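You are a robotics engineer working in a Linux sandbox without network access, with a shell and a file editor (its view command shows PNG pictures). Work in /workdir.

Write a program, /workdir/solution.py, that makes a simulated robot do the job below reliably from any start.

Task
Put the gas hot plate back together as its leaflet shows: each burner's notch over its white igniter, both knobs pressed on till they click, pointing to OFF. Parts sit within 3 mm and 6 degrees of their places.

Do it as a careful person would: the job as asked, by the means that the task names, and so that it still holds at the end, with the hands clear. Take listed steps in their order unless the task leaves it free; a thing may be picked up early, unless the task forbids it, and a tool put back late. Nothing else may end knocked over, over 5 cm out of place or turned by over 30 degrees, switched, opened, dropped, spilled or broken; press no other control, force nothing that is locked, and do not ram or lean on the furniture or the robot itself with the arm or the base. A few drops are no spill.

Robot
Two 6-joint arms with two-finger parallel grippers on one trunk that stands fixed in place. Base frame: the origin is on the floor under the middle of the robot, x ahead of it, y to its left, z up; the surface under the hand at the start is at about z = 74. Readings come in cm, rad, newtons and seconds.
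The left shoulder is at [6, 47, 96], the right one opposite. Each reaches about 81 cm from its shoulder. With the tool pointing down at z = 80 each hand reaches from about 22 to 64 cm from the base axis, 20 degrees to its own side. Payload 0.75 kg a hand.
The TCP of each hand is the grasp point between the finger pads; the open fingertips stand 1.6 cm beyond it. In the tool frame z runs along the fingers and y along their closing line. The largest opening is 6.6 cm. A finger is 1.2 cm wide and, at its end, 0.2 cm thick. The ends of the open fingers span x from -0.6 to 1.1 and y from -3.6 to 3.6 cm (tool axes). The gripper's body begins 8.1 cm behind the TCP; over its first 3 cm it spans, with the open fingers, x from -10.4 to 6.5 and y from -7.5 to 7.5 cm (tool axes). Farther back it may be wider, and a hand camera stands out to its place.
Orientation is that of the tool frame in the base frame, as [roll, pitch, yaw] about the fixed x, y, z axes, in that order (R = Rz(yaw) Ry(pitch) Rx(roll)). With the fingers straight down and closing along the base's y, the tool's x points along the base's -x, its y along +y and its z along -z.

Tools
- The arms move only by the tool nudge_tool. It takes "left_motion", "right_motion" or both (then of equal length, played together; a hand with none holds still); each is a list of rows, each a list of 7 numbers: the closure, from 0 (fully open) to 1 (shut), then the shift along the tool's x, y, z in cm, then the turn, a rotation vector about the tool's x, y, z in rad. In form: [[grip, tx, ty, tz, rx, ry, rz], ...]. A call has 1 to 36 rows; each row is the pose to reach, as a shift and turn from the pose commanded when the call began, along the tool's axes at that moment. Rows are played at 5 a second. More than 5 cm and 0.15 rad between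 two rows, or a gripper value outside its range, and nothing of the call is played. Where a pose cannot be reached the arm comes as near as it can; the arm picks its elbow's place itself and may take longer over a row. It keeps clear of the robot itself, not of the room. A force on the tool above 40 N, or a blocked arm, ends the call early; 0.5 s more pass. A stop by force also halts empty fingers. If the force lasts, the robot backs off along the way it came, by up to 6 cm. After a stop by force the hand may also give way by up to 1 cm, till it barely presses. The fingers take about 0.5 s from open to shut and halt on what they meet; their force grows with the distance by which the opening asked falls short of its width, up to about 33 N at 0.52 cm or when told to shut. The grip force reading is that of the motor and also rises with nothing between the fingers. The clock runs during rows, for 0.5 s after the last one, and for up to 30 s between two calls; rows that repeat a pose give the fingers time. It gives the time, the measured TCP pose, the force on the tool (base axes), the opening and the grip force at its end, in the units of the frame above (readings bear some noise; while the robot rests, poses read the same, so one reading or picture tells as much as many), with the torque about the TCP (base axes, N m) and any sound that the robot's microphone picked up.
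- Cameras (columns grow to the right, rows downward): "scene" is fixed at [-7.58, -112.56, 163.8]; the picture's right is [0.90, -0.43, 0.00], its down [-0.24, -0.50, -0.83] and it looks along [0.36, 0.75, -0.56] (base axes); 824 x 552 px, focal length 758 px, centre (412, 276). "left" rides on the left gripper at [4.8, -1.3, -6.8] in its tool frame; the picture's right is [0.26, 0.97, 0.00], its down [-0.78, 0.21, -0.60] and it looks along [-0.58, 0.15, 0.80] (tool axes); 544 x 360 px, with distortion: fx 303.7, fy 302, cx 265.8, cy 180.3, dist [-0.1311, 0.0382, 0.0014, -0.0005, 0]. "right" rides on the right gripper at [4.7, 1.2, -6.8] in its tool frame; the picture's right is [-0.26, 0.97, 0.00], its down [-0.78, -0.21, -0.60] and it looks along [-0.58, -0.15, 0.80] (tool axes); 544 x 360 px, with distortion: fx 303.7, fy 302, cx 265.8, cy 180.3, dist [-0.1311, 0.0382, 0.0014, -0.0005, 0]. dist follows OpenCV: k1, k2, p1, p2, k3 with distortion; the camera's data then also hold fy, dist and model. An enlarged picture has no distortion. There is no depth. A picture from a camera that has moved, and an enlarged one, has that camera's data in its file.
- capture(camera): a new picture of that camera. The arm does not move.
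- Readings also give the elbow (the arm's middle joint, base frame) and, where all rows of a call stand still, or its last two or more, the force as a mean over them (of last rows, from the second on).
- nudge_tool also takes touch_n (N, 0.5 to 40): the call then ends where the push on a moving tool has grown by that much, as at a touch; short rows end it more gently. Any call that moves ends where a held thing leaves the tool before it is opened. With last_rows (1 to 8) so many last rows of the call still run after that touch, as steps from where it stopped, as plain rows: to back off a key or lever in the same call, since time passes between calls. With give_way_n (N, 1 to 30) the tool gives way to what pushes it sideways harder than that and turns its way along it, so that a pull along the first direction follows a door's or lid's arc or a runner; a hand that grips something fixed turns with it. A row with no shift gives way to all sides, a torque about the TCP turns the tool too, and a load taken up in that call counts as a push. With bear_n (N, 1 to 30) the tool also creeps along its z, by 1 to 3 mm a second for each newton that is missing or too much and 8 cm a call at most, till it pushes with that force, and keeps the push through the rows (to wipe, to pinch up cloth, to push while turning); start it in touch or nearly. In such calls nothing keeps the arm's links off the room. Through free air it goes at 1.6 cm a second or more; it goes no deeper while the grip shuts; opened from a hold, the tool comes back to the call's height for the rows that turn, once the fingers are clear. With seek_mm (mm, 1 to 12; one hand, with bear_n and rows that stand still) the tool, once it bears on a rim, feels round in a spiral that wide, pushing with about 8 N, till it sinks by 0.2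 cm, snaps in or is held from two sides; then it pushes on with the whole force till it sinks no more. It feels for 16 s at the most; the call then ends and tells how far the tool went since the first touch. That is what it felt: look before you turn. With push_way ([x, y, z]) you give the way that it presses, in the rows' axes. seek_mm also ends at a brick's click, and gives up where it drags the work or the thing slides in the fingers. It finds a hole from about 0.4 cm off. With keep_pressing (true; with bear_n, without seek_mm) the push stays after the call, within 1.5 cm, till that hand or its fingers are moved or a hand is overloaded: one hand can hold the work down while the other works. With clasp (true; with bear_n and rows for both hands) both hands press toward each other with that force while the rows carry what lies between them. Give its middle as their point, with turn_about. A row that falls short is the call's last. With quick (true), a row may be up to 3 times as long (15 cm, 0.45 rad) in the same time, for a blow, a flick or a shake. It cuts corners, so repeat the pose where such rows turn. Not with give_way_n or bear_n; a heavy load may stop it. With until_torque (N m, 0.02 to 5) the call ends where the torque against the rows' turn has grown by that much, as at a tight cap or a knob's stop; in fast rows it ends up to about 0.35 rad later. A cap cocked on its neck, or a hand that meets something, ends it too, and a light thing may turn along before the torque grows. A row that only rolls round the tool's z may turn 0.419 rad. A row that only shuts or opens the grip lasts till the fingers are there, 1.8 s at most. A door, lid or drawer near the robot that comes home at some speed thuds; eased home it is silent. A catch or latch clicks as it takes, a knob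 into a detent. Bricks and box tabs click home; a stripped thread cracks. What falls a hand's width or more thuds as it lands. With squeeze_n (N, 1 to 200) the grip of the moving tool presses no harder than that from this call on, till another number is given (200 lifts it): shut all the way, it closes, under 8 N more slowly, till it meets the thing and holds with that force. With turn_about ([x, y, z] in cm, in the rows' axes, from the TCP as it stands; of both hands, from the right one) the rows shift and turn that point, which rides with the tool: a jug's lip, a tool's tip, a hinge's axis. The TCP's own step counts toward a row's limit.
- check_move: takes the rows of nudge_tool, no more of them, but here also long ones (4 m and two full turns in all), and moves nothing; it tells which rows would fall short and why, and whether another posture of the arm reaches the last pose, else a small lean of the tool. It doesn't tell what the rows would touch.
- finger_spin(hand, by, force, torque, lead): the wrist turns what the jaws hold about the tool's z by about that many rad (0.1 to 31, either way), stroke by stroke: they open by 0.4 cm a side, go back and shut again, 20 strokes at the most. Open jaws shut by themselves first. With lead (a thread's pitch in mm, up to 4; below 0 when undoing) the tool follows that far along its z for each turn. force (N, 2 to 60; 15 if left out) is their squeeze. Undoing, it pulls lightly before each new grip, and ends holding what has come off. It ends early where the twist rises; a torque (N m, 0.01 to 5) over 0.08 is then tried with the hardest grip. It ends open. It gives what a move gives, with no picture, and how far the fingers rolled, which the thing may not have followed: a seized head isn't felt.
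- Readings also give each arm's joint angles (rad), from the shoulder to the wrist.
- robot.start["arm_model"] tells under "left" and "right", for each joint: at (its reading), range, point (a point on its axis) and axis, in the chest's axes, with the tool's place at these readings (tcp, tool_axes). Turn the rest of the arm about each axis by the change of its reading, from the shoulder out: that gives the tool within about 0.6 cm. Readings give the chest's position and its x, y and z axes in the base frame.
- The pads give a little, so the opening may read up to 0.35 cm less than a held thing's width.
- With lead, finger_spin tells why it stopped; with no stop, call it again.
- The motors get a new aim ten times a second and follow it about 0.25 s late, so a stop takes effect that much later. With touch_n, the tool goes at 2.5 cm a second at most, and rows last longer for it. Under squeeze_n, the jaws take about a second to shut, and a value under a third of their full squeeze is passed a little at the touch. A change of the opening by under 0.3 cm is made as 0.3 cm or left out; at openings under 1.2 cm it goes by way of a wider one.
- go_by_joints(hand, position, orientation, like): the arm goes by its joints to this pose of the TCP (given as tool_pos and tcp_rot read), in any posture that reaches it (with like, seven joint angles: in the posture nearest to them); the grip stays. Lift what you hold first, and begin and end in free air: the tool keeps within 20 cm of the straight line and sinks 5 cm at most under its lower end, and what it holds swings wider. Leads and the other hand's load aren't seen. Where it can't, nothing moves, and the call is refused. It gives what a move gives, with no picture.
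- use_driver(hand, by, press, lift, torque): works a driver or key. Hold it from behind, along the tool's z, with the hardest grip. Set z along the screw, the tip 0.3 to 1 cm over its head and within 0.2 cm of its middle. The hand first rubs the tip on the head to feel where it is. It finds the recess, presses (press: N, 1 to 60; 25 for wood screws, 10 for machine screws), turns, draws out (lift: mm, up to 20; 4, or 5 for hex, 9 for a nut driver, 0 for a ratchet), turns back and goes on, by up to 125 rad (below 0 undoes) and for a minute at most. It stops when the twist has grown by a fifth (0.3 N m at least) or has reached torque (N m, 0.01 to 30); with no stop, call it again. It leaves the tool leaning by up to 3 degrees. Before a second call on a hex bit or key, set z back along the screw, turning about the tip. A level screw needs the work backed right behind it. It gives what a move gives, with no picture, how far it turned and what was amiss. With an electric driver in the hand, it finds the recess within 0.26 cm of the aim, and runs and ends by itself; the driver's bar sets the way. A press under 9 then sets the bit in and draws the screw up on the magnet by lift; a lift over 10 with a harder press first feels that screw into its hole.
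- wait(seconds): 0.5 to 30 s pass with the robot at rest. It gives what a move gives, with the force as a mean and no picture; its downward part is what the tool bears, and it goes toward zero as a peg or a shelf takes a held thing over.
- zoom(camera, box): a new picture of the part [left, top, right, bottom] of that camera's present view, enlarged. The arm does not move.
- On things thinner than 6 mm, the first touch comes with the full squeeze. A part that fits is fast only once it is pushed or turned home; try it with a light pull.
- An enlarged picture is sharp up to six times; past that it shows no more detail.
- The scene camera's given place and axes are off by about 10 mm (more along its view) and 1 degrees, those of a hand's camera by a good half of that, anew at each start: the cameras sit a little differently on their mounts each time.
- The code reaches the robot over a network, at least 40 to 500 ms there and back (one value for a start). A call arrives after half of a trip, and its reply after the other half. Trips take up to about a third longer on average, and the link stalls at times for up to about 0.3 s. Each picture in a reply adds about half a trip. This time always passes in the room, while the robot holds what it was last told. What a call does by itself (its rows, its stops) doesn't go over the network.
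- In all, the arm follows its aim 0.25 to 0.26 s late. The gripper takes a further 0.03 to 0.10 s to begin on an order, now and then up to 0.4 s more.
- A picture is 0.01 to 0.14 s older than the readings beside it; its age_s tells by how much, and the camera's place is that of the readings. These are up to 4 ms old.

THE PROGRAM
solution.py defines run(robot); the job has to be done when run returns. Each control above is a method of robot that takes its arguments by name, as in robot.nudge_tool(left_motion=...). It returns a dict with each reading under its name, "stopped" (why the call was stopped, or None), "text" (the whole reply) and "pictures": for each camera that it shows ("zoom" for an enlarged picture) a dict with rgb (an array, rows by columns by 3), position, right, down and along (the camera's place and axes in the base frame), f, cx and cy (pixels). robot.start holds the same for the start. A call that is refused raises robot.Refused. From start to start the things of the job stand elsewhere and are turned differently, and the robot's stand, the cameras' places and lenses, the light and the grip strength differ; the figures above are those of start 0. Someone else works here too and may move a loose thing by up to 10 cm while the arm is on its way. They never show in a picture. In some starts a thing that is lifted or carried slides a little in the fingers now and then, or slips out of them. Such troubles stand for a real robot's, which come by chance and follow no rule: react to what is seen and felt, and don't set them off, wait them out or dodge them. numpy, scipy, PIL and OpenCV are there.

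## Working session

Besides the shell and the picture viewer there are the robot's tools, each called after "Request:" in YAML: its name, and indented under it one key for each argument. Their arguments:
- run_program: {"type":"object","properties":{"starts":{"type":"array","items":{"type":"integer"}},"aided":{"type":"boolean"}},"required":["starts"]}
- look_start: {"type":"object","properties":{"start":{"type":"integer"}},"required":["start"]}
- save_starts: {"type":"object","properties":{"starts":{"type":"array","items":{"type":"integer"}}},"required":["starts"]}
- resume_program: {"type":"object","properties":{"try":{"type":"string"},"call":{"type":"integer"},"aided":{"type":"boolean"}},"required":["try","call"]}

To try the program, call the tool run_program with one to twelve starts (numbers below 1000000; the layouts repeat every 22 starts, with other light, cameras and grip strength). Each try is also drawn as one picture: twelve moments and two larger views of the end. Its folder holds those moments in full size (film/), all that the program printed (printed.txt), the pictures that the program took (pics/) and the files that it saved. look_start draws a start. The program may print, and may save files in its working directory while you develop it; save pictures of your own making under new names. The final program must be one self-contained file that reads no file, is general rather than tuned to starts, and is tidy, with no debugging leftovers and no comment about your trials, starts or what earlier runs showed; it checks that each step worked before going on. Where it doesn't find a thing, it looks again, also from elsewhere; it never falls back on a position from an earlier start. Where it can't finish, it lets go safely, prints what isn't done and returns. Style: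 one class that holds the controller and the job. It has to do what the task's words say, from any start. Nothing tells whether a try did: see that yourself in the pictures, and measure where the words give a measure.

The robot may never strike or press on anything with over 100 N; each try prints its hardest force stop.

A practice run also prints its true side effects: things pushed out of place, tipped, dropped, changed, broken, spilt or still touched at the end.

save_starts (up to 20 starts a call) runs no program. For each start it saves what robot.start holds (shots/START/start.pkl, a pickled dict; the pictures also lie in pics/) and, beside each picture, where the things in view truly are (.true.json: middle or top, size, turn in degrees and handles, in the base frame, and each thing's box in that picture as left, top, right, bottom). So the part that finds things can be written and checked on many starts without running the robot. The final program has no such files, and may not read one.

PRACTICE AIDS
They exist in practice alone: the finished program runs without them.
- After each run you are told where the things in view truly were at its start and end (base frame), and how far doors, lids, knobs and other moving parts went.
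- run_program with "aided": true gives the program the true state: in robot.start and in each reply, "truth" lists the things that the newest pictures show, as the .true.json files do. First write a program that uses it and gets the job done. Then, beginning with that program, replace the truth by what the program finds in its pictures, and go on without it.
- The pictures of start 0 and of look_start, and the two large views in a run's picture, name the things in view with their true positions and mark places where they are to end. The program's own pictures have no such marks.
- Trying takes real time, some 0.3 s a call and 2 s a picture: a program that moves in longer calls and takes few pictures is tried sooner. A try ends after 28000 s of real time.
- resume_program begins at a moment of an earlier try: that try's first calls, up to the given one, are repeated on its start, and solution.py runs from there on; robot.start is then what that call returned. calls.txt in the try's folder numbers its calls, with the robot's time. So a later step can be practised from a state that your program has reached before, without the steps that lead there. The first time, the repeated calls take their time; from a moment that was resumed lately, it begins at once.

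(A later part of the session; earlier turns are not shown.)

Request:
run_program:
  starts: [147,148,149,150,151,152,153,154,155,156,157,158]
  aided: false

```text
start 147: the program ran to its end; ended at 2562 s after 863 calls; force stops 1, the hardest at 40 N; side effects: none; picture: runs/059_start147/film.png
truly, at the start (base frame, cm): gas hot plate middle [56.3, -3.3, 79.1], turned -91.0 degrees; drip pan middle [36.9, 29.1, 75.9], turned -15.0 degrees; large burner middle [38.3, 14.7, 76.2], turned -93.0 degrees; large burner cap middle [38.2, 7.1, 75.8], turned -91.0 degrees; burner grate middle [60.2, 37.7, 76.7], turned 125.0 degrees; drip pan middle [35.3, -41.6, 75.9], turned 169.0 degrees; small burner middle [41.7, -30.7, 76.2], turned 4.0 degrees; small burner cap middle [33.1, -10.8, 75.8], turned 145.0 degrees; burner grate middle [53.2, -43.4, 76.7], turned -171.0 degrees; burner knob middle [40.7, -0.6, 76.5], turned -43.0 degrees; burner knob middle [31.3, 3.1, 76.0], turned -172.0 degrees; hot plate board middle [50.0, -3.1, 74.6], turned -91.0 degrees
truly, at the end (base frame, cm): gas hot plate middle [56.3, -3.3, 79.1], turned -91.0 degrees; drip pan middle [58.5, 6.2, 81.5], turned 169.0 degrees; large burner middle [58.5, 6.1, 82.4], turned -90.0 degrees; large burner cap middle [58.5, 6.0, 83.4], turned -137.0 degrees; burner grate middle [58.5, 6.1, 82.9], turned 179.0 degrees; drip pan middle [58.1, -12.8, 81.5], turned -25.0 degrees; small burner middle [58.2, -12.8, 82.4], turned -91.0 degrees; small burner cap middle [58.2, -12.7, 83.4], turned -141.0 degrees; burner grate middle [58.1, -12.8, 82.9], turned -1.0 degrees; burner knob middle [47.4, 6.4, 82.4], turned -90.0 degrees; burner knob middle [47.0, -12.6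, 82.4], turned -91.0 degrees
The hot plate is together.

start 148: the program ran to its end; ended at 2339 s after 773 calls; force stops 0; side effects: none; picture: runs/059_start148/film.png
truly, at the start (base frame, cm): gas hot plate middle [56.5, -4.4, 79.1], turned -89.0 degrees; drip pan middle [37.6, 31.8, 75.9], turned 8.0 degrees; large burner middle [38.0, 14.4, 76.2], turned -129.0 degrees; large burner cap middle [38.1, 5.4, 75.8], turned -89.0 degrees; burner grate middle [61.2, 27.8, 77.3], turned 98.0 degrees; drip pan middle [35.9, -43.8, 75.9], turned -64.0 degrees; small burner middle [55.8, -29.8, 76.2], turned 30.0 degrees; small burner cap middle [38.1, -23.4, 75.8], turned -17.0 degrees; burner grate middle [61.3, -43.5, 76.7], turned -5.0 degrees; burner knob middle [36.8, -1.8, 76.5], turned 31.0 degrees; burner knob middle [36.2, -15.6, 76.5], turned 20.0 degrees; hot plate board middle [50.2, -4.5, 74.6], turned -89.0 degrees
truly, at the end (base frame, cm): gas hot plate middle [56.5, -4.4, 79.1], turned -89.0 degrees; drip pan middle [58.3, 5.1, 81.5], turned 175.0 degrees; large burner middle [58.4, 5.1, 82.4], turned -89.0 degrees; large burner cap middle [58.3, 5.0, 83.4], turned -134.0 degrees; burner grate middle [58.3, 5.1, 82.9], turned 91.0 degrees; drip pan middle [58.6, -13.8, 81.5], turned 162.0 degrees; small burner middle [58.6, -13.9, 82.4], turned -89.0 degrees; small burner cap middle [58.6, -13.9, 83.4], turned -166.0 degrees; burner grate middle [58.6, -13.8, 82.9], turned 1.0 degrees; burner knob middle [47.3, 5.0, 82.4], turned -89.0 degrees; burner knob middle [47.5, -14.0, 82.4], turned -90.0 degrees
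The hot plate is together.

start 149: the program ran to its end; ended at 2035 s after 770 calls; force stops 0; side effects: none; picture: runs/059_start149/film.png
truly, at the start (base frame, cm): gas hot plate middle [56.2, 8.6, 79.1], turned -91.0 degrees; drip pan middle [40.2, 46.8, 75.9], turned 64.0 degrees; large burner middle [35.5, 28.6, 76.2], turned -108.0 degrees; large burner cap middle [40.0, 20.5, 75.8], turned -173.0 degrees; burner grate middle [59.3, 49.2, 76.7], turned 135.0 degrees; drip pan middle [42.5, -24.4, 75.9], turned -174.0 degrees; small burner middle [33.4, -10.1, 76.2], turned 150.0 degrees; small burner cap middle [37.8, -2.6, 75.8], turned -91.0 degrees; burner grate middle [58.0, -22.5, 77.3], turned -91.0 degrees; burner knob middle [31.2, 13.4, 76.0], turned 47.0 degrees; burner knob middle [32.7, 4.5, 76.5], turned 131.0 degrees; hot plate board middle [49.9, 8.7, 74.6], turned -91.0 degrees
truly, at the end (base frame, cm): gas hot plate middle [56.3, 8.6, 79.1], turned -91.0 degrees; drip pan middle [58.3, 18.0, 81.5], turned 164.0 degrees; large burner middle [58.5, 18.0, 82.4], turned -90.0 degrees; large burner cap middle [58.5, 18.0, 83.4], turned 157.0 degrees; burner grate middle [58.4, 18.1, 82.9], turned 89.0 degrees; drip pan middle [58.2, -0.9, 81.5], turned 98.0 degrees; small burner middle [58.1, -0.9, 82.4], turned -91.0 degrees; small burner cap middle [58.1, -0.9, 83.4], turned -62.0 degrees; burner grate middle [58.1, -0.9, 82.9], turned -91.0 degrees; burner knob middle [47.3, 18.2, 82.4], turned -90.0 degrees; burner knob middle [47.0, -0.8, 82.4], turned -90.0 degrees
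Trying again: the large burner is no longer where it lay.
The hot plate is together.

start 150: the program ran to its end; ended at 2597 s after 826 calls; force stops 0; side effects: none; picture: runs/059_start150/film.png
truly, at the start (base frame, cm): gas hot plate middle [56.0, -7.1, 79.1], turned -91.0 degrees; drip pan middle [39.9, 29.9, 75.9], turned 81.0 degrees; large burner middle [34.2, 10.7, 76.2], turned 164.0 degrees; large burner cap middle [37.8, 3.1, 75.8], turned -91.0 degrees; burner grate middle [58.0, 30.5, 77.3], turned 107.0 degrees; drip pan middle [36.6, -37.8, 75.9], turned 179.0 degrees; small burner middle [33.1, -26.2, 76.2], turned -139.0 degrees; small burner cap middle [39.3, -18.3, 75.8], turned 180.0 degrees; burner grate middle [58.5, -45.6, 77.3], turned -162.0 degrees; burner knob middle [50.2, 17.5, 76.5], turned -135.0 degrees; burner knob middle [52.7, -32.0, 76.5], turned 60.0 degrees; hot plate board middle [49.7, -7.0, 74.6], turned -91.0 degrees; tealight warmer leaflet middle [81.9, -49.5, 87.3], turned -90.0 degrees
truly, at the end (base frame, cm): gas hot plate middle [56.0, -7.1, 79.1], turned -91.0 degrees; drip pan middle [58.0, 2.3, 81.5], turned -89.0 degrees; large burner middle [58.1, 2.3, 82.4], turned -91.0 degrees; large burner cap middle [58.0, 2.3, 83.4], turned -122.0 degrees; burner grate middle [58.0, 2.4, 82.9], turned 180.0 degrees; drip pan middle [57.8, -16.7, 81.5], turned 41.0 degrees; small burner middle [57.9, -16.6, 82.4], turned -91.0 degrees; small burner cap middle [57.9, -16.6, 83.4], turned -151.0 degrees; burner grate middle [57.9, -16.6, 82.9], turned 179.0 degrees; burner knob middle [47.0, 2.5, 82.4], turned -91.0 degrees; burner knob middle [46.8, -16.5, 82.4], turned -91.0 degrees
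The hot plate is together.

start 151: the program ran to its end; ended at 2100 s after 794 calls; force stops 0; side effects: none; picture: runs/059_start151/film.png
truly, at the start (base frame, cm): gas hot plate middle [51.8, 8.0, 79.1], turned -90.0 degrees; drip pan middle [31.6, 41.4, 75.9], turned -8.0 degrees; large burner middle [34.9, 28.2, 76.2], turned -121.0 degrees; large burner cap middle [34.5, 13.7, 75.8], turned 96.0 degrees; burner grate middle [51.0, 43.9, 77.3], turned 92.0 degrees; drip pan middle [36.9, -29.2, 75.9], turned -64.0 degrees; small burner middle [28.5, -11.1, 76.2], turned 77.0 degrees; small burner cap middle [34.1, 0.6, 75.8], turned 33.0 degrees; burner grate middle [56.3, -31.6, 76.7], turned -76.0 degrees; burner knob middle [26.7, 0.5, 76.0], turned -166.0 degrees; burner knob middle [52.0, 31.1, 76.5], turned -153.0 degrees; hot plate board middle [45.5, 8.0, 74.6], turned -90.0 degrees; hot plate leaflet middle [78.8, 51.7, 87.3], turned -91.0 degrees
truly, at the end (base frame, cm): gas hot plate middle [51.8, 8.0, 79.1], turned -90.0 degrees; drip pan middle [53.8, 17.4, 81.5], turned 101.0 degrees; large burner middle [53.9, 17.5, 82.4], turned -88.0 degrees; large burner cap middle [53.9, 17.4, 83.4], turned 79.0 degrees; burner grate middle [53.8, 17.5, 82.9], turned 180.0 degrees; drip pan middle [53.8, -1.6, 81.5], turned 150.0 degrees; small burner middle [53.9, -1.5, 82.4], turned -89.0 degrees; small burner cap middle [53.8, -1.5, 83.4], turned 16.0 degrees; burner grate middle [53.7, -1.5, 82.9], turned 0.0 degrees; burner knob middle [42.7, -1.5, 82.4], turned -90.0 degrees; burner knob middle [42.7, 17.5, 82.4], turned -90.0 degrees
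Trying again: the left arm stopped: stopped in row 6 (left hand): the held thing left the tool; the commanded pose is now the measured one.
The hot plate is together.

start 152: the program ran to its end; ended at 1873 s after 689 calls; force stops 0; side effects: none; picture: runs/059_start152/film.png
truly, at the start (base frame, cm): gas hot plate middle [56.9, -11.1, 79.1], turned -90.0 degrees; drip pan middle [44.2, 20.6, 75.9], turned -176.0 degrees; large burner middle [38.5, 7.8, 76.2], turned -130.0 degrees; large burner cap middle [38.6, -1.2, 75.8], turned -90.0 degrees; burner grate middle [58.9, 20.0, 77.3], turned -90.0 degrees; drip pan middle [38.5, -46.5, 75.9], turned -108.0 degrees; small burner middle [32.6, -29.2, 75.9], turned 176.0 degrees; small burner cap middle [40.1, -18.5, 75.8], turned 22.0 degrees; burner grate middle [59.3, -51.6, 77.3], turned -28.0 degrees; burner knob middle [34.7, -8.0, 76.5], turned 169.0 degrees; burner knob middle [54.8, -34.0, 76.5], turned -52.0 degrees; hot plate board middle [50.6, -11.1, 74.6], turned -90.0 degrees
truly, at the end (base frame, cm): gas hot plate middle [57.0, -11.0, 79.1], turned -90.0 degrees; drip pan middle [58.9, -1.5, 81.5], turned 94.0 degrees; large burner middle [58.9, -1.5, 82.4], turned -91.0 degrees; large burner cap middle [59.0, -1.5, 83.4], turned -56.0 degrees; burner grate middle [58.9, -1.6, 82.9], turned -90.0 degrees; drip pan middle [59.0, -20.4, 81.5], turned 141.0 degrees; small burner middle [59.0, -20.5, 82.4], turned -89.0 degrees; small burner cap middle [59.1, -20.5, 83.4], turned 48.0 degrees; burner grate middle [59.0, -20.5, 82.9], turned 91.0 degrees; burner knob middle [47.8, -1.6, 82.4], turned -90.0 degrees; burner knob middle [47.9, -20.6, 82.4], turned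 -89.0 degrees
The hot plate is together.

start 153: the program ran to its end; ended at 2504 s after 879 calls; force stops 0; side effects: none; picture: runs/059_start153/film.png
truly, at the start (base frame, cm): gas hot plate middle [57.8, 5.7, 79.1], turned -92.0 degrees; drip pan middle [45.1, 44.1, 75.9], turned 101.0 degrees; large burner middle [35.0, 30.9, 76.2], turned -131.0 degrees; large burner cap middle [34.5, 15.3, 75.8], turned 4.0 degrees; burner grate middle [60.3, 34.6, 77.3], turned -2.0 degrees; drip pan middle [40.6, -29.7, 75.9], turned -42.0 degrees; small burner middle [39.0, -12.7, 76.2], turned -52.0 degrees; small burner cap middle [37.9, -5.4, 75.8], turned 3.0 degrees; burner grate middle [59.1, -23.9, 77.3], turned -2.0 degrees; burner knob middle [35.6, 8.4, 76.5], turned -125.0 degrees; burner knob middle [48.3, -17.7, 76.5], turned 91.0 degrees; hot plate board middle [51.5, 5.9, 74.6], turned -92.0 degrees
truly, at the end (base frame, cm): gas hot plate middle [57.9, 5.7, 79.1], turned -92.0 degrees; drip pan middle [60.1, 15.0, 81.5], turned -111.0 degrees; large burner middle [60.2, 15.1, 82.4], turned -93.0 degrees; large burner cap middle [60.2, 15.0, 83.4], turned -102.0 degrees; burner grate middle [60.1, 15.2, 82.9], turned -92.0 degrees; drip pan middle [59.4, -3.9, 81.5], turned 98.0 degrees; small burner middle [59.6, -3.8, 82.4], turned -92.0 degrees; small burner cap middle [59.5, -3.9, 83.4], turned 46.0 degrees; burner grate middle [59.5, -3.9, 82.9], turned -2.0 degrees; burner knob middle [49.1, 15.5, 82.4], turned -92.0 degrees; burner knob middle [48.5, -3.5, 82.4], turned -92.0 degrees
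Trying again: the left arm stopped: stopped in row 2 (left hand): the held thing left the tool; the commanded pose is now the measured one.
The hot plate is together.

start 154: the program ran to its end; ended at 2309 s after 754 calls; force stops 0; side effects: none; picture: runs/059_start154/film.png
truly, at the start (base frame, cm): gas hot plate middle [56.4, -4.9, 79.1], turned -89.0 degrees; drip pan middle [45.3, 27.5, 75.9], turned 78.0 degrees; large burner middle [34.0, 13.7, 76.2], turned 78.0 degrees; large burner cap middle [34.8, 4.9, 75.8], turned 161.0 degrees; burner grate middle [62.5, 24.9, 76.7], turned 180.0 degrees; drip pan middle [40.7, -43.3, 75.9], turned 106.0 degrees; small burner middle [36.3, -28.5, 76.2], turned -135.0 degrees; small burner cap middle [34.7, -14.4, 75.8], turned 96.0 degrees; burner grate middle [58.4, -38.5, 77.3], turned 89.0 degrees; burner knob middle [37.1, -7.9, 76.5], turned -175.0 degrees; burner knob middle [31.3, -6.6, 76.0], turned 134.0 degrees; hot plate board middle [50.1, -5.0, 74.6], turned -89.0 degrees
truly, at the end (base frame, cm): gas hot plate middle [56.5, -4.9, 79.1], turned -89.0 degrees; drip pan middle [58.3, 4.6, 81.5], turned -39.0 degrees; large burner middle [58.3, 4.6, 82.4], turned -88.0 degrees; large burner cap middle [58.3, 4.6, 83.4], turned 102.0 degrees; burner grate middle [58.1, 4.7, 82.9], turned -179.0 degrees; drip pan middle [58.6, -14.3, 81.5], turned -9.0 degrees; small burner middle [58.6, -14.3, 82.4], turned -89.0 degrees; small burner cap middle [58.6, -14.3, 83.4], turned -173.0 degrees; burner grate middle [58.7, -14.2, 82.9], turned -179.0 degrees; burner knob middle [47.1, 4.4, 82.4], turned -89.0 degrees; burner knob middle [47.6, -14.6, 82.4], turned -89.0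 degrees
The hot plate is together.

start 155: the program ran to its end; ended at 3027 s after 917 calls; force stops 0; side effects: none; picture: runs/059_start155/film.png
truly, at the start (base frame, cm): gas hot plate middle [62.1, -10.8, 79.1], turned -91.0 degrees; drip pan middle [46.9, 24.7, 75.9], turned -75.0 degrees; large burner middle [38.0, 7.7, 76.0], turned -115.0 degrees; large burner cap middle [44.0, -0.5, 75.8], turned -91.0 degrees; burner grate middle [64.2, 26.1, 77.3], turned -104.0 degrees; drip pan middle [41.6, -47.0, 75.9], turned 148.0 degrees; small burner middle [56.8, -35.3, 76.2], turned -175.0 degrees; small burner cap middle [43.6, -21.9, 75.8], turned -91.0 degrees; burner grate middle [62.8, -46.6, 77.3], turned 1.0 degrees; burner knob middle [47.1, -8.9, 76.5], turned 100.0 degrees; burner knob middle [40.0, -12.5, 76.5], turned -88.0 degrees; hot plate board middle [55.8, -10.7, 74.6], turned -91.0 degrees
truly, at the end (base frame, cm): gas hot plate middle [62.1, -10.8, 79.1], turned -91.0 degrees; drip pan middle [64.3, -1.4, 81.5], turned -24.0 degrees; large burner middle [64.3, -1.4, 82.4], turned -90.0 degrees; large burner cap middle [64.3, -1.5, 83.4], turned -62.0 degrees; burner grate middle [64.3, -1.4, 82.9], turned 179.0 degrees; drip pan middle [63.9, -20.3, 81.5], turned -25.0 degrees; small burner middle [64.0, -20.3, 82.4], turned -92.0 degrees; small burner cap middle [64.0, -20.2, 83.4], turned -36.0 degrees; burner grate middle [63.9, -20.3, 82.9], turned 89.0 degrees; burner knob middle [52.8, -20.1, 82.4], turned -91.0 degrees; burner knob middle [53.2, -1.1, 82.4], turned -91.0 degrees
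Trying again: the knob is no longer where it lay.
Trying again: the left arm stopped: stopped in row 3 (left hand): the held thing left the tool; the commanded pose is now the measured one.
The hot plate is together.

start 156: the program ran to its end; ended at 2549 s after 871 calls; force stops 0; side effects: none; picture: runs/059_start156/film.png
truly, at the start (base frame, cm): gas hot plate middle [52.9, 3.4, 79.1], turned -90.0 degrees; drip pan middle [35.6, 37.2, 75.9], turned 14.0 degrees; large burner middle [34.7, 22.5, 76.2], turned -130.0 degrees; large burner cap middle [33.8, 9.3, 75.8], turned -60.0 degrees; burner grate middle [55.8, 44.4, 76.7], turned -50.0 degrees; drip pan middle [34.5, -30.9, 75.9], turned 2.0 degrees; small burner middle [34.6, -15.5, 76.2], turned -50.0 degrees; small burner cap middle [34.6, -7.9, 75.8], turned -90.0 degrees; burner grate middle [53.0, -37.8, 76.7], turned 168.0 degrees; burner knob middle [27.8, -7.7, 76.0], turned 21.0 degrees; burner knob middle [29.5, -1.2, 76.5], turned -20.0 degrees; hot plate board middle [46.6, 3.4, 74.6], turned -90.0 degrees
truly, at the end (base frame, cm): gas hot plate middle [53.0, 3.4, 79.1], turned -90.0 degrees; drip pan middle [54.9, 12.9, 81.5], turned -146.0 degrees; large burner middle [55.0, 12.9, 82.4], turned -90.0 degrees; large burner cap middle [54.9, 12.8, 83.4], turned -120.0 degrees; burner grate middle [55.0, 12.8, 82.9], turned 180.0 degrees; drip pan middle [54.9, -6.1, 81.5], turned 177.0 degrees; small burner middle [54.9, -6.1, 82.4], turned -90.0 degrees; small burner cap middle [54.9, -6.1, 83.4], turned -30.0 degrees; burner grate middle [54.9, -6.0, 82.9], turned 90.0 degrees; burner knob middle [43.8, -6.0, 82.4], turned -90.0 degrees; burner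 knob middle [43.9, 13.0, 82.4], turned -90.0 degrees
The hot plate is together.

start 157: the program ran to its end; ended at 2576 s after 810 calls; force stops 0; side effects: none; picture: runs/059_start157/film.png
truly, at the start (base frame, cm): gas hot plate middle [61.0, -1.0, 79.1], turned -90.0 degrees; drip pan middle [44.1, 35.0, 75.9], turned 140.0 degrees; large burner middle [38.4, 18.4, 76.2], turned 49.0 degrees; large burner cap middle [42.8, 9.1, 75.8], turned -90.0 degrees; burner grate middle [65.6, 31.9, 77.3], turned -14.0 degrees; drip pan middle [45.5, -35.4, 75.9], turned 21.0 degrees; small burner middle [40.1, -21.5, 76.2], turned -157.0 degrees; small burner cap middle [39.8, -12.5, 75.8], turned -114.0 degrees; burner grate middle [67.1, -28.8, 76.7], turned 90.0 degrees; burner knob middle [35.9, -5.3, 76.0], turned 110.0 degrees; burner knob middle [42.7, -5.3, 76.5], turned -20.0 degrees; hot plate board middle [54.7, -0.9, 74.6], turned -90.0 degrees
truly, at the end (base frame, cm): gas hot plate middle [61.0, -1.0, 79.1], turned -90.0 degrees; drip pan middle [63.1, 8.4, 81.5], turned -106.0 degrees; large burner middle [63.1, 8.5, 82.4], turned -90.0 degrees; large burner cap middle [63.0, 8.4, 83.4], turned -135.0 degrees; burner grate middle [63.0, 8.5, 82.9], turned 0.0 degrees; drip pan middle [63.0, -10.5, 81.5], turned -103.0 degrees; small burner middle [63.0, -10.5, 82.4], turned -91.0 degrees; small burner cap middle [62.9, -10.6, 83.4], turned -54.0 degrees; burner grate middle [63.0, -10.4, 82.9], turned 90.0 degrees; burner knob middle [51.9, -10.4, 82.4], turned -89.0 degrees; burner knob middle [52.0, 8.6, 82.4], turned -89.0 degrees
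The hot plate is together.

start 158: the program ran to its end; ended at 2551 s after 863 calls; force stops 0; side effects: none; picture: runs/059_start158/film.png
truly, at the start (base frame, cm): gas hot plate middle [52.8, -5.6, 79.1], turned -89.0 degrees; drip pan middle [33.7, 29.7, 75.9], turned -113.0 degrees; large burner middle [34.1, 13.0, 76.2], turned -129.0 degrees; large burner cap middle [34.3, 4.0, 75.8], turned -89.0 degrees; burner grate middle [51.3, 30.6, 77.3], turned -88.0 degrees; drip pan middle [38.2, -39.1, 75.9], turned 102.0 degrees; small burner middle [31.8, -27.5, 76.2], turned -35.0 degrees; small burner cap middle [29.4, -17.0, 75.8], turned 155.0 degrees; burner grate middle [55.8, -36.5, 77.3], turned -89.0 degrees; burner knob middle [27.4, 2.3, 76.0], turned -89.0 degrees; burner knob middle [27.8, -3.8, 76.0], turned 160.0 degrees; hot plate board middle [46.6, -5.7, 74.6], turned -89.0 degrees; soap dispenser leaflet middle [76.9, -12.0, 87.3], turned -90.0 degrees
truly, at the end (base frame, cm): gas hot plate middle [52.9, -5.6, 79.1], turned -89.0 degrees; drip pan middle [54.6, 4.1, 81.5], turned 67.0 degrees; large burner middle [54.7, 3.9, 82.4], turned -88.0 degrees; large burner cap middle [54.7, 3.9, 83.4], turned -148.0 degrees; burner grate middle [54.7, 3.9, 82.9], turned 1.0 degrees; drip pan middle [55.1, -14.9, 81.5], turned 4.0 degrees; small burner middle [55.1, -15.0, 82.4], turned -88.0 degrees; small burner cap middle [55.0, -15.0, 83.4], turned -84.0 degrees; burner grate middle [55.0, -15.0, 82.9], turned 1.0 degrees; burner knob middle [43.5, 3.7, 82.4], turned -88.0 degrees; burner knob middle [44.0, -15.3, 82.4], turned -89.0 degrees
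The hot plate is together.
```

```bash
cd /workdir && ls runs/059_start147 | head; cat > tol.py <<'EOF'
import re,sys,numpy as np
SEATS={'drip pan':(2.0,81.5,0),'large burner':(2.05,82.4,360),'small burner':(2.05,82.4,360),'large burner cap':(2.0,83.4,0),'small burner cap':(2.0,83.4,0),'burner grate':(2.0,82.9,90),'burner knob':(-9.05,82.4,360)}
for line in sys.stdin:
    s,line=line.split('|')
    T=[(n.strip(),np.array(eval(p)),float(a)) for n,p,a in re.findall(r'([a-z ]+?) (\[.*?\]) (-?\d+)',line)]
    _,P,A=T[0]; worst=(0,''); wy=0; wz=0
    # the plate's turn is given to a degree; take it finer from the two knobs
    k=sorted((p for n,p,a in T if n=='burner knob'),key=lambda p:p[1]); d=k[1]-k[0]; a=np.arctan2(-d[0],d[1])
    R=np.array([[np.cos(a),np.sin(a)],[-np.sin(a),np.cos(a)]])
    for n,p,yaw in T[1:]:
        x,z,per=SEATS[n]; l=R@(p-P)[:2]; side=1 if 'large' in n else -1 if 'small' in n else np.sign(l[1])
        worst=max(worst,(round(np.hypot(l[0]-x,l[1]-9.5*side),2),n)); wz=max(wz,abs(p[2]-z))
        if per: wy=max(wy,abs((yaw-A+per/2)%per-per/2))
    print(s,len(T)-1,'parts; worst offset cm',worst,'height',round(wz,2),'turn',wy)
EOF
python tol.py <<'EOF'
147|plate [56.3,-3.3,79.1] -91; drip pan [58.5,6.2,81.5] 169; large burner [58.5,6.1,82.4] -90; large burner cap [58.5,6.0,83.4] -137; burner grate [58.5,6.1,82.9] 179; drip pan [58.1,-12.8,81.5] -25; small burner [58.2,-12.8,82.4] -91; small burner cap [58.2,-12.7,83.4] -141; burner grate [58.1,-12.8,82.9] -1; burner knob [47.4,6.4,82.4] -90; burner knob [47.0,-12.6,82.4] -91
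148|plate [56.5,-4.4,79.1] -89; drip pan [58.3,5.1,81.5] 175; large burner [58.4,5.1,82.4] -89; large burner cap [58.3,5.0,83.4] -134; burner grate [58.3,5.1,82.9] 91; drip pan [58.6,-13.8,81.5] 162; small burner [58.6,-13.9,82.4] -89; small burner cap [58.6,-13.9,83.4] -166; burner grate [58.6,-13.8,82.9] 1; burner knob [47.3,5.0,82.4] -89; burner knob [47.5,-14.0,82.4] -90
149|plate [56.3,8.6,79.1] -91; drip pan [58.3,18.0,81.5] 164; large burner [58.5,18.0,82.4] -90; large burner cap [58.5,18.0,83.4] 157; burner grate [58.4,18.1,82.9] 89; drip pan [58.2,-0.9,81.5] 98; small burner [58.1,-0.9,82.4] -91; small burner cap [58.1,-0.9,83.4] -62; burner grate [58.1,-0.9,82.9] -91; burner knob [47.3,18.2,82.4] -90; burner knob [47.0,-0.8,82.4] -90
150|plate [56.0,-7.1,79.1] -91; drip pan [58.0,2.3,81.5] -89; large burner [58.1,2.3,82.4] -91; large burner cap [58.0,2.3,83.4] -122; burner grate [58.0,2.4,82.9] 180; drip pan [57.8,-16.7,81.5] 41; small burner [57.9,-16.6,82.4] -91; small burner cap [57.9,-16.6,83.4] -151; burner grate [57.9,-16.6,82.9] 179; burner knob [47.0,2.5,82.4] -91; burner knob [46.8,-16.5,82.4] -91
151|plate [51.8,8.0,79.1] -90; drip pan [53.8,17.4,81.5] 101; large burner [53.9,17.5,82.4] -88; large burner cap [53.9,17.4,83.4] 79; burner grate [53.8,17.5,82.9] 180; drip pan [53.8,-1.6,81.5] 150; small burner [53.9,-1.5,82.4] -89; small burner cap [53.8,-1.5,83.4] 16; burner grate [53.7,-1.5,82.9] 0; burner knob [42.7,-1.5,82.4] -90; burner knob [42.7,17.5,82.4] -90
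152|plate [57.0,-11.0,79.1] -90; drip pan [58.9,-1.5,81.5] 94; large burner [58.9,-1.5,82.4] -91; large burner cap [59.0,-1.5,83.4] -56; burner grate [58.9,-1.6,82.9] -90; drip pan [59.0,-20.4,81.5] 141; small burner [59.0,-20.5,82.4] -89; small burner cap [59.1,-20.5,83.4] 48; burner grate [59.0,-20.5,82.9] 91; burner knob [47.8,-1.6,82.4] -90; burner knob [47.9,-20.6,82.4] -89
153|plate [57.9,5.7,79.1] -92; drip pan [60.1,15.0,81.5] -111; large burner [60.2,15.1,82.4] -93; large burner cap [60.2,15.0,83.4] -102; burner grate [60.1,15.2,82.9] -92; drip pan [59.4,-3.9,81.5] 98; small burner [59.6,-3.8,82.4] -92; small burner cap [59.5,-3.9,83.4] 46; burner grate [59.5,-3.9,82.9] -2; burner knob [49.1,15.5,82.4] -92; burner knob [48.5,-3.5,82.4] -92
154|plate [56.5,-4.9,79.1] -89; drip pan [58.3,4.6,81.5] -39; large burner [58.3,4.6,82.4] -88; large burner cap [58.3,4.6,83.4] 102; burner grate [58.1,4.7,82.9] -179; drip pan [58.6,-14.3,81.5] -9; small burner [58.6,-14.3,82.4] -89; small burner cap [58.6,-14.3,83.4] -173; burner grate [58.7,-14.2,82.9] -179; burner knob [47.1,4.4,82.4] -89; burner knob [47.6,-14.6,82.4] -89
155|plate [62.1,-10.8,79.1] -91; drip pan [64.3,-1.4,81.5] -24; large burner [64.3,-1.4,82.4] -90; large burner cap [64.3,-1.5,83.4] -62; burner grate [64.3,-1.4,82.9] 179; drip pan [63.9,-20.3,81.5] -25; small burner [64.0,-20.3,82.4] -92; small burner cap [64.0,-20.2,83.4] -36; burner grate [63.9,-20.3,82.9] 89; burner knob [52.8,-20.1,82.4] -91; burner knob [53.2,-1.1,82.4] -91
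156|plate [53.0,3.4,79.1] -90; drip pan [54.9,12.9,81.5] -146; large burner [55.0,12.9,82.4] -90; large burner cap [54.9,12.8,83.4] -120; burner grate [55.0,12.8,82.9] 180; drip pan [54.9,-6.1,81.5] 177; small burner [54.9,-6.1,82.4] -90; small burner cap [54.9,-6.1,83.4] -30; burner grate [54.9,-6.0,82.9] 90; burner knob [43.8,-6.0,82.4] -90; burner knob [43.9,13.0,82.4] -90
157|plate [61.0,-1.0,79.1] -90; drip pan [63.1,8.4,81.5] -106; large burner [63.1,8.5,82.4] -90; large burner cap [63.0,8.4,83.4] -135; burner grate [63.0,8.5,82.9] 0; drip pan [63.0,-10.5,81.5] -103; small burner [63.0,-10.5,82.4] -91; small burner cap [62.9,-10.6,83.4] -54; burner grate [63.0,-10.4,82.9] 90; burner knob [51.9,-10.4,82.4] -89; burner knob [52.0,8.6,82.4] -89
158|plate [52.9,-5.6,79.1] -89; drip pan [54.6,4.1,81.5] 67; large burner [54.7,3.9,82.4] -88; large burner cap [54.7,3.9,83.4] -148; burner grate [54.7,3.9,82.9] 1; drip pan [55.1,-14.9,81.5] 4; small burner [55.1,-15.0,82.4] -88; small burner cap [55.0,-15.0,83.4] -84; burner grate [55.0,-15.0,82.9] 1; burner knob [43.5,3.7,82.4] -88; burner knob [44.0,-15.3,82.4] -89
EOF
```

```text
calls.txt
film
film.png
pics
printed.txt
solution.py
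147 10 parts; worst offset cm (np.float64(0.17), 'small burner cap') height 0 turn 1.0
148 10 parts; worst offset cm (np.float64(0.16), 'large burner cap') height 0 turn 1.0
149 10 parts; worst offset cm (np.float64(0.16), 'drip pan') height 0 turn 1.0
150 10 parts; worst offset cm (np.float64(0.13), 'large burner cap') height 0 turn 1.0
151 10 parts; worst offset cm (np.float64(0.14), 'large burner cap') height 0 turn 2.0
152 10 parts; worst offset cm (np.float64(0.12), 'burner grate') height 0 turn 1.0
153 10 parts; worst offset cm (np.float64(0.2), 'drip pan') height 0 turn 1.0
154 10 parts; worst offset cm (np.float64(0.2), 'small burner') height 0 turn 1.0
155 10 parts; worst offset cm (np.float64(0.17), 'small burner cap') height 0 turn 1.0
156 10 parts; worst offset cm (np.float64(0.17), 'large burner cap') height 0 turn 0
157 10 parts; worst offset cm (np.float64(0.12), 'burner grate') height 0 turn 1.0
158 10 parts; worst offset cm (np.float64(0.16), 'small burner cap') height 0 turn 1.0
```

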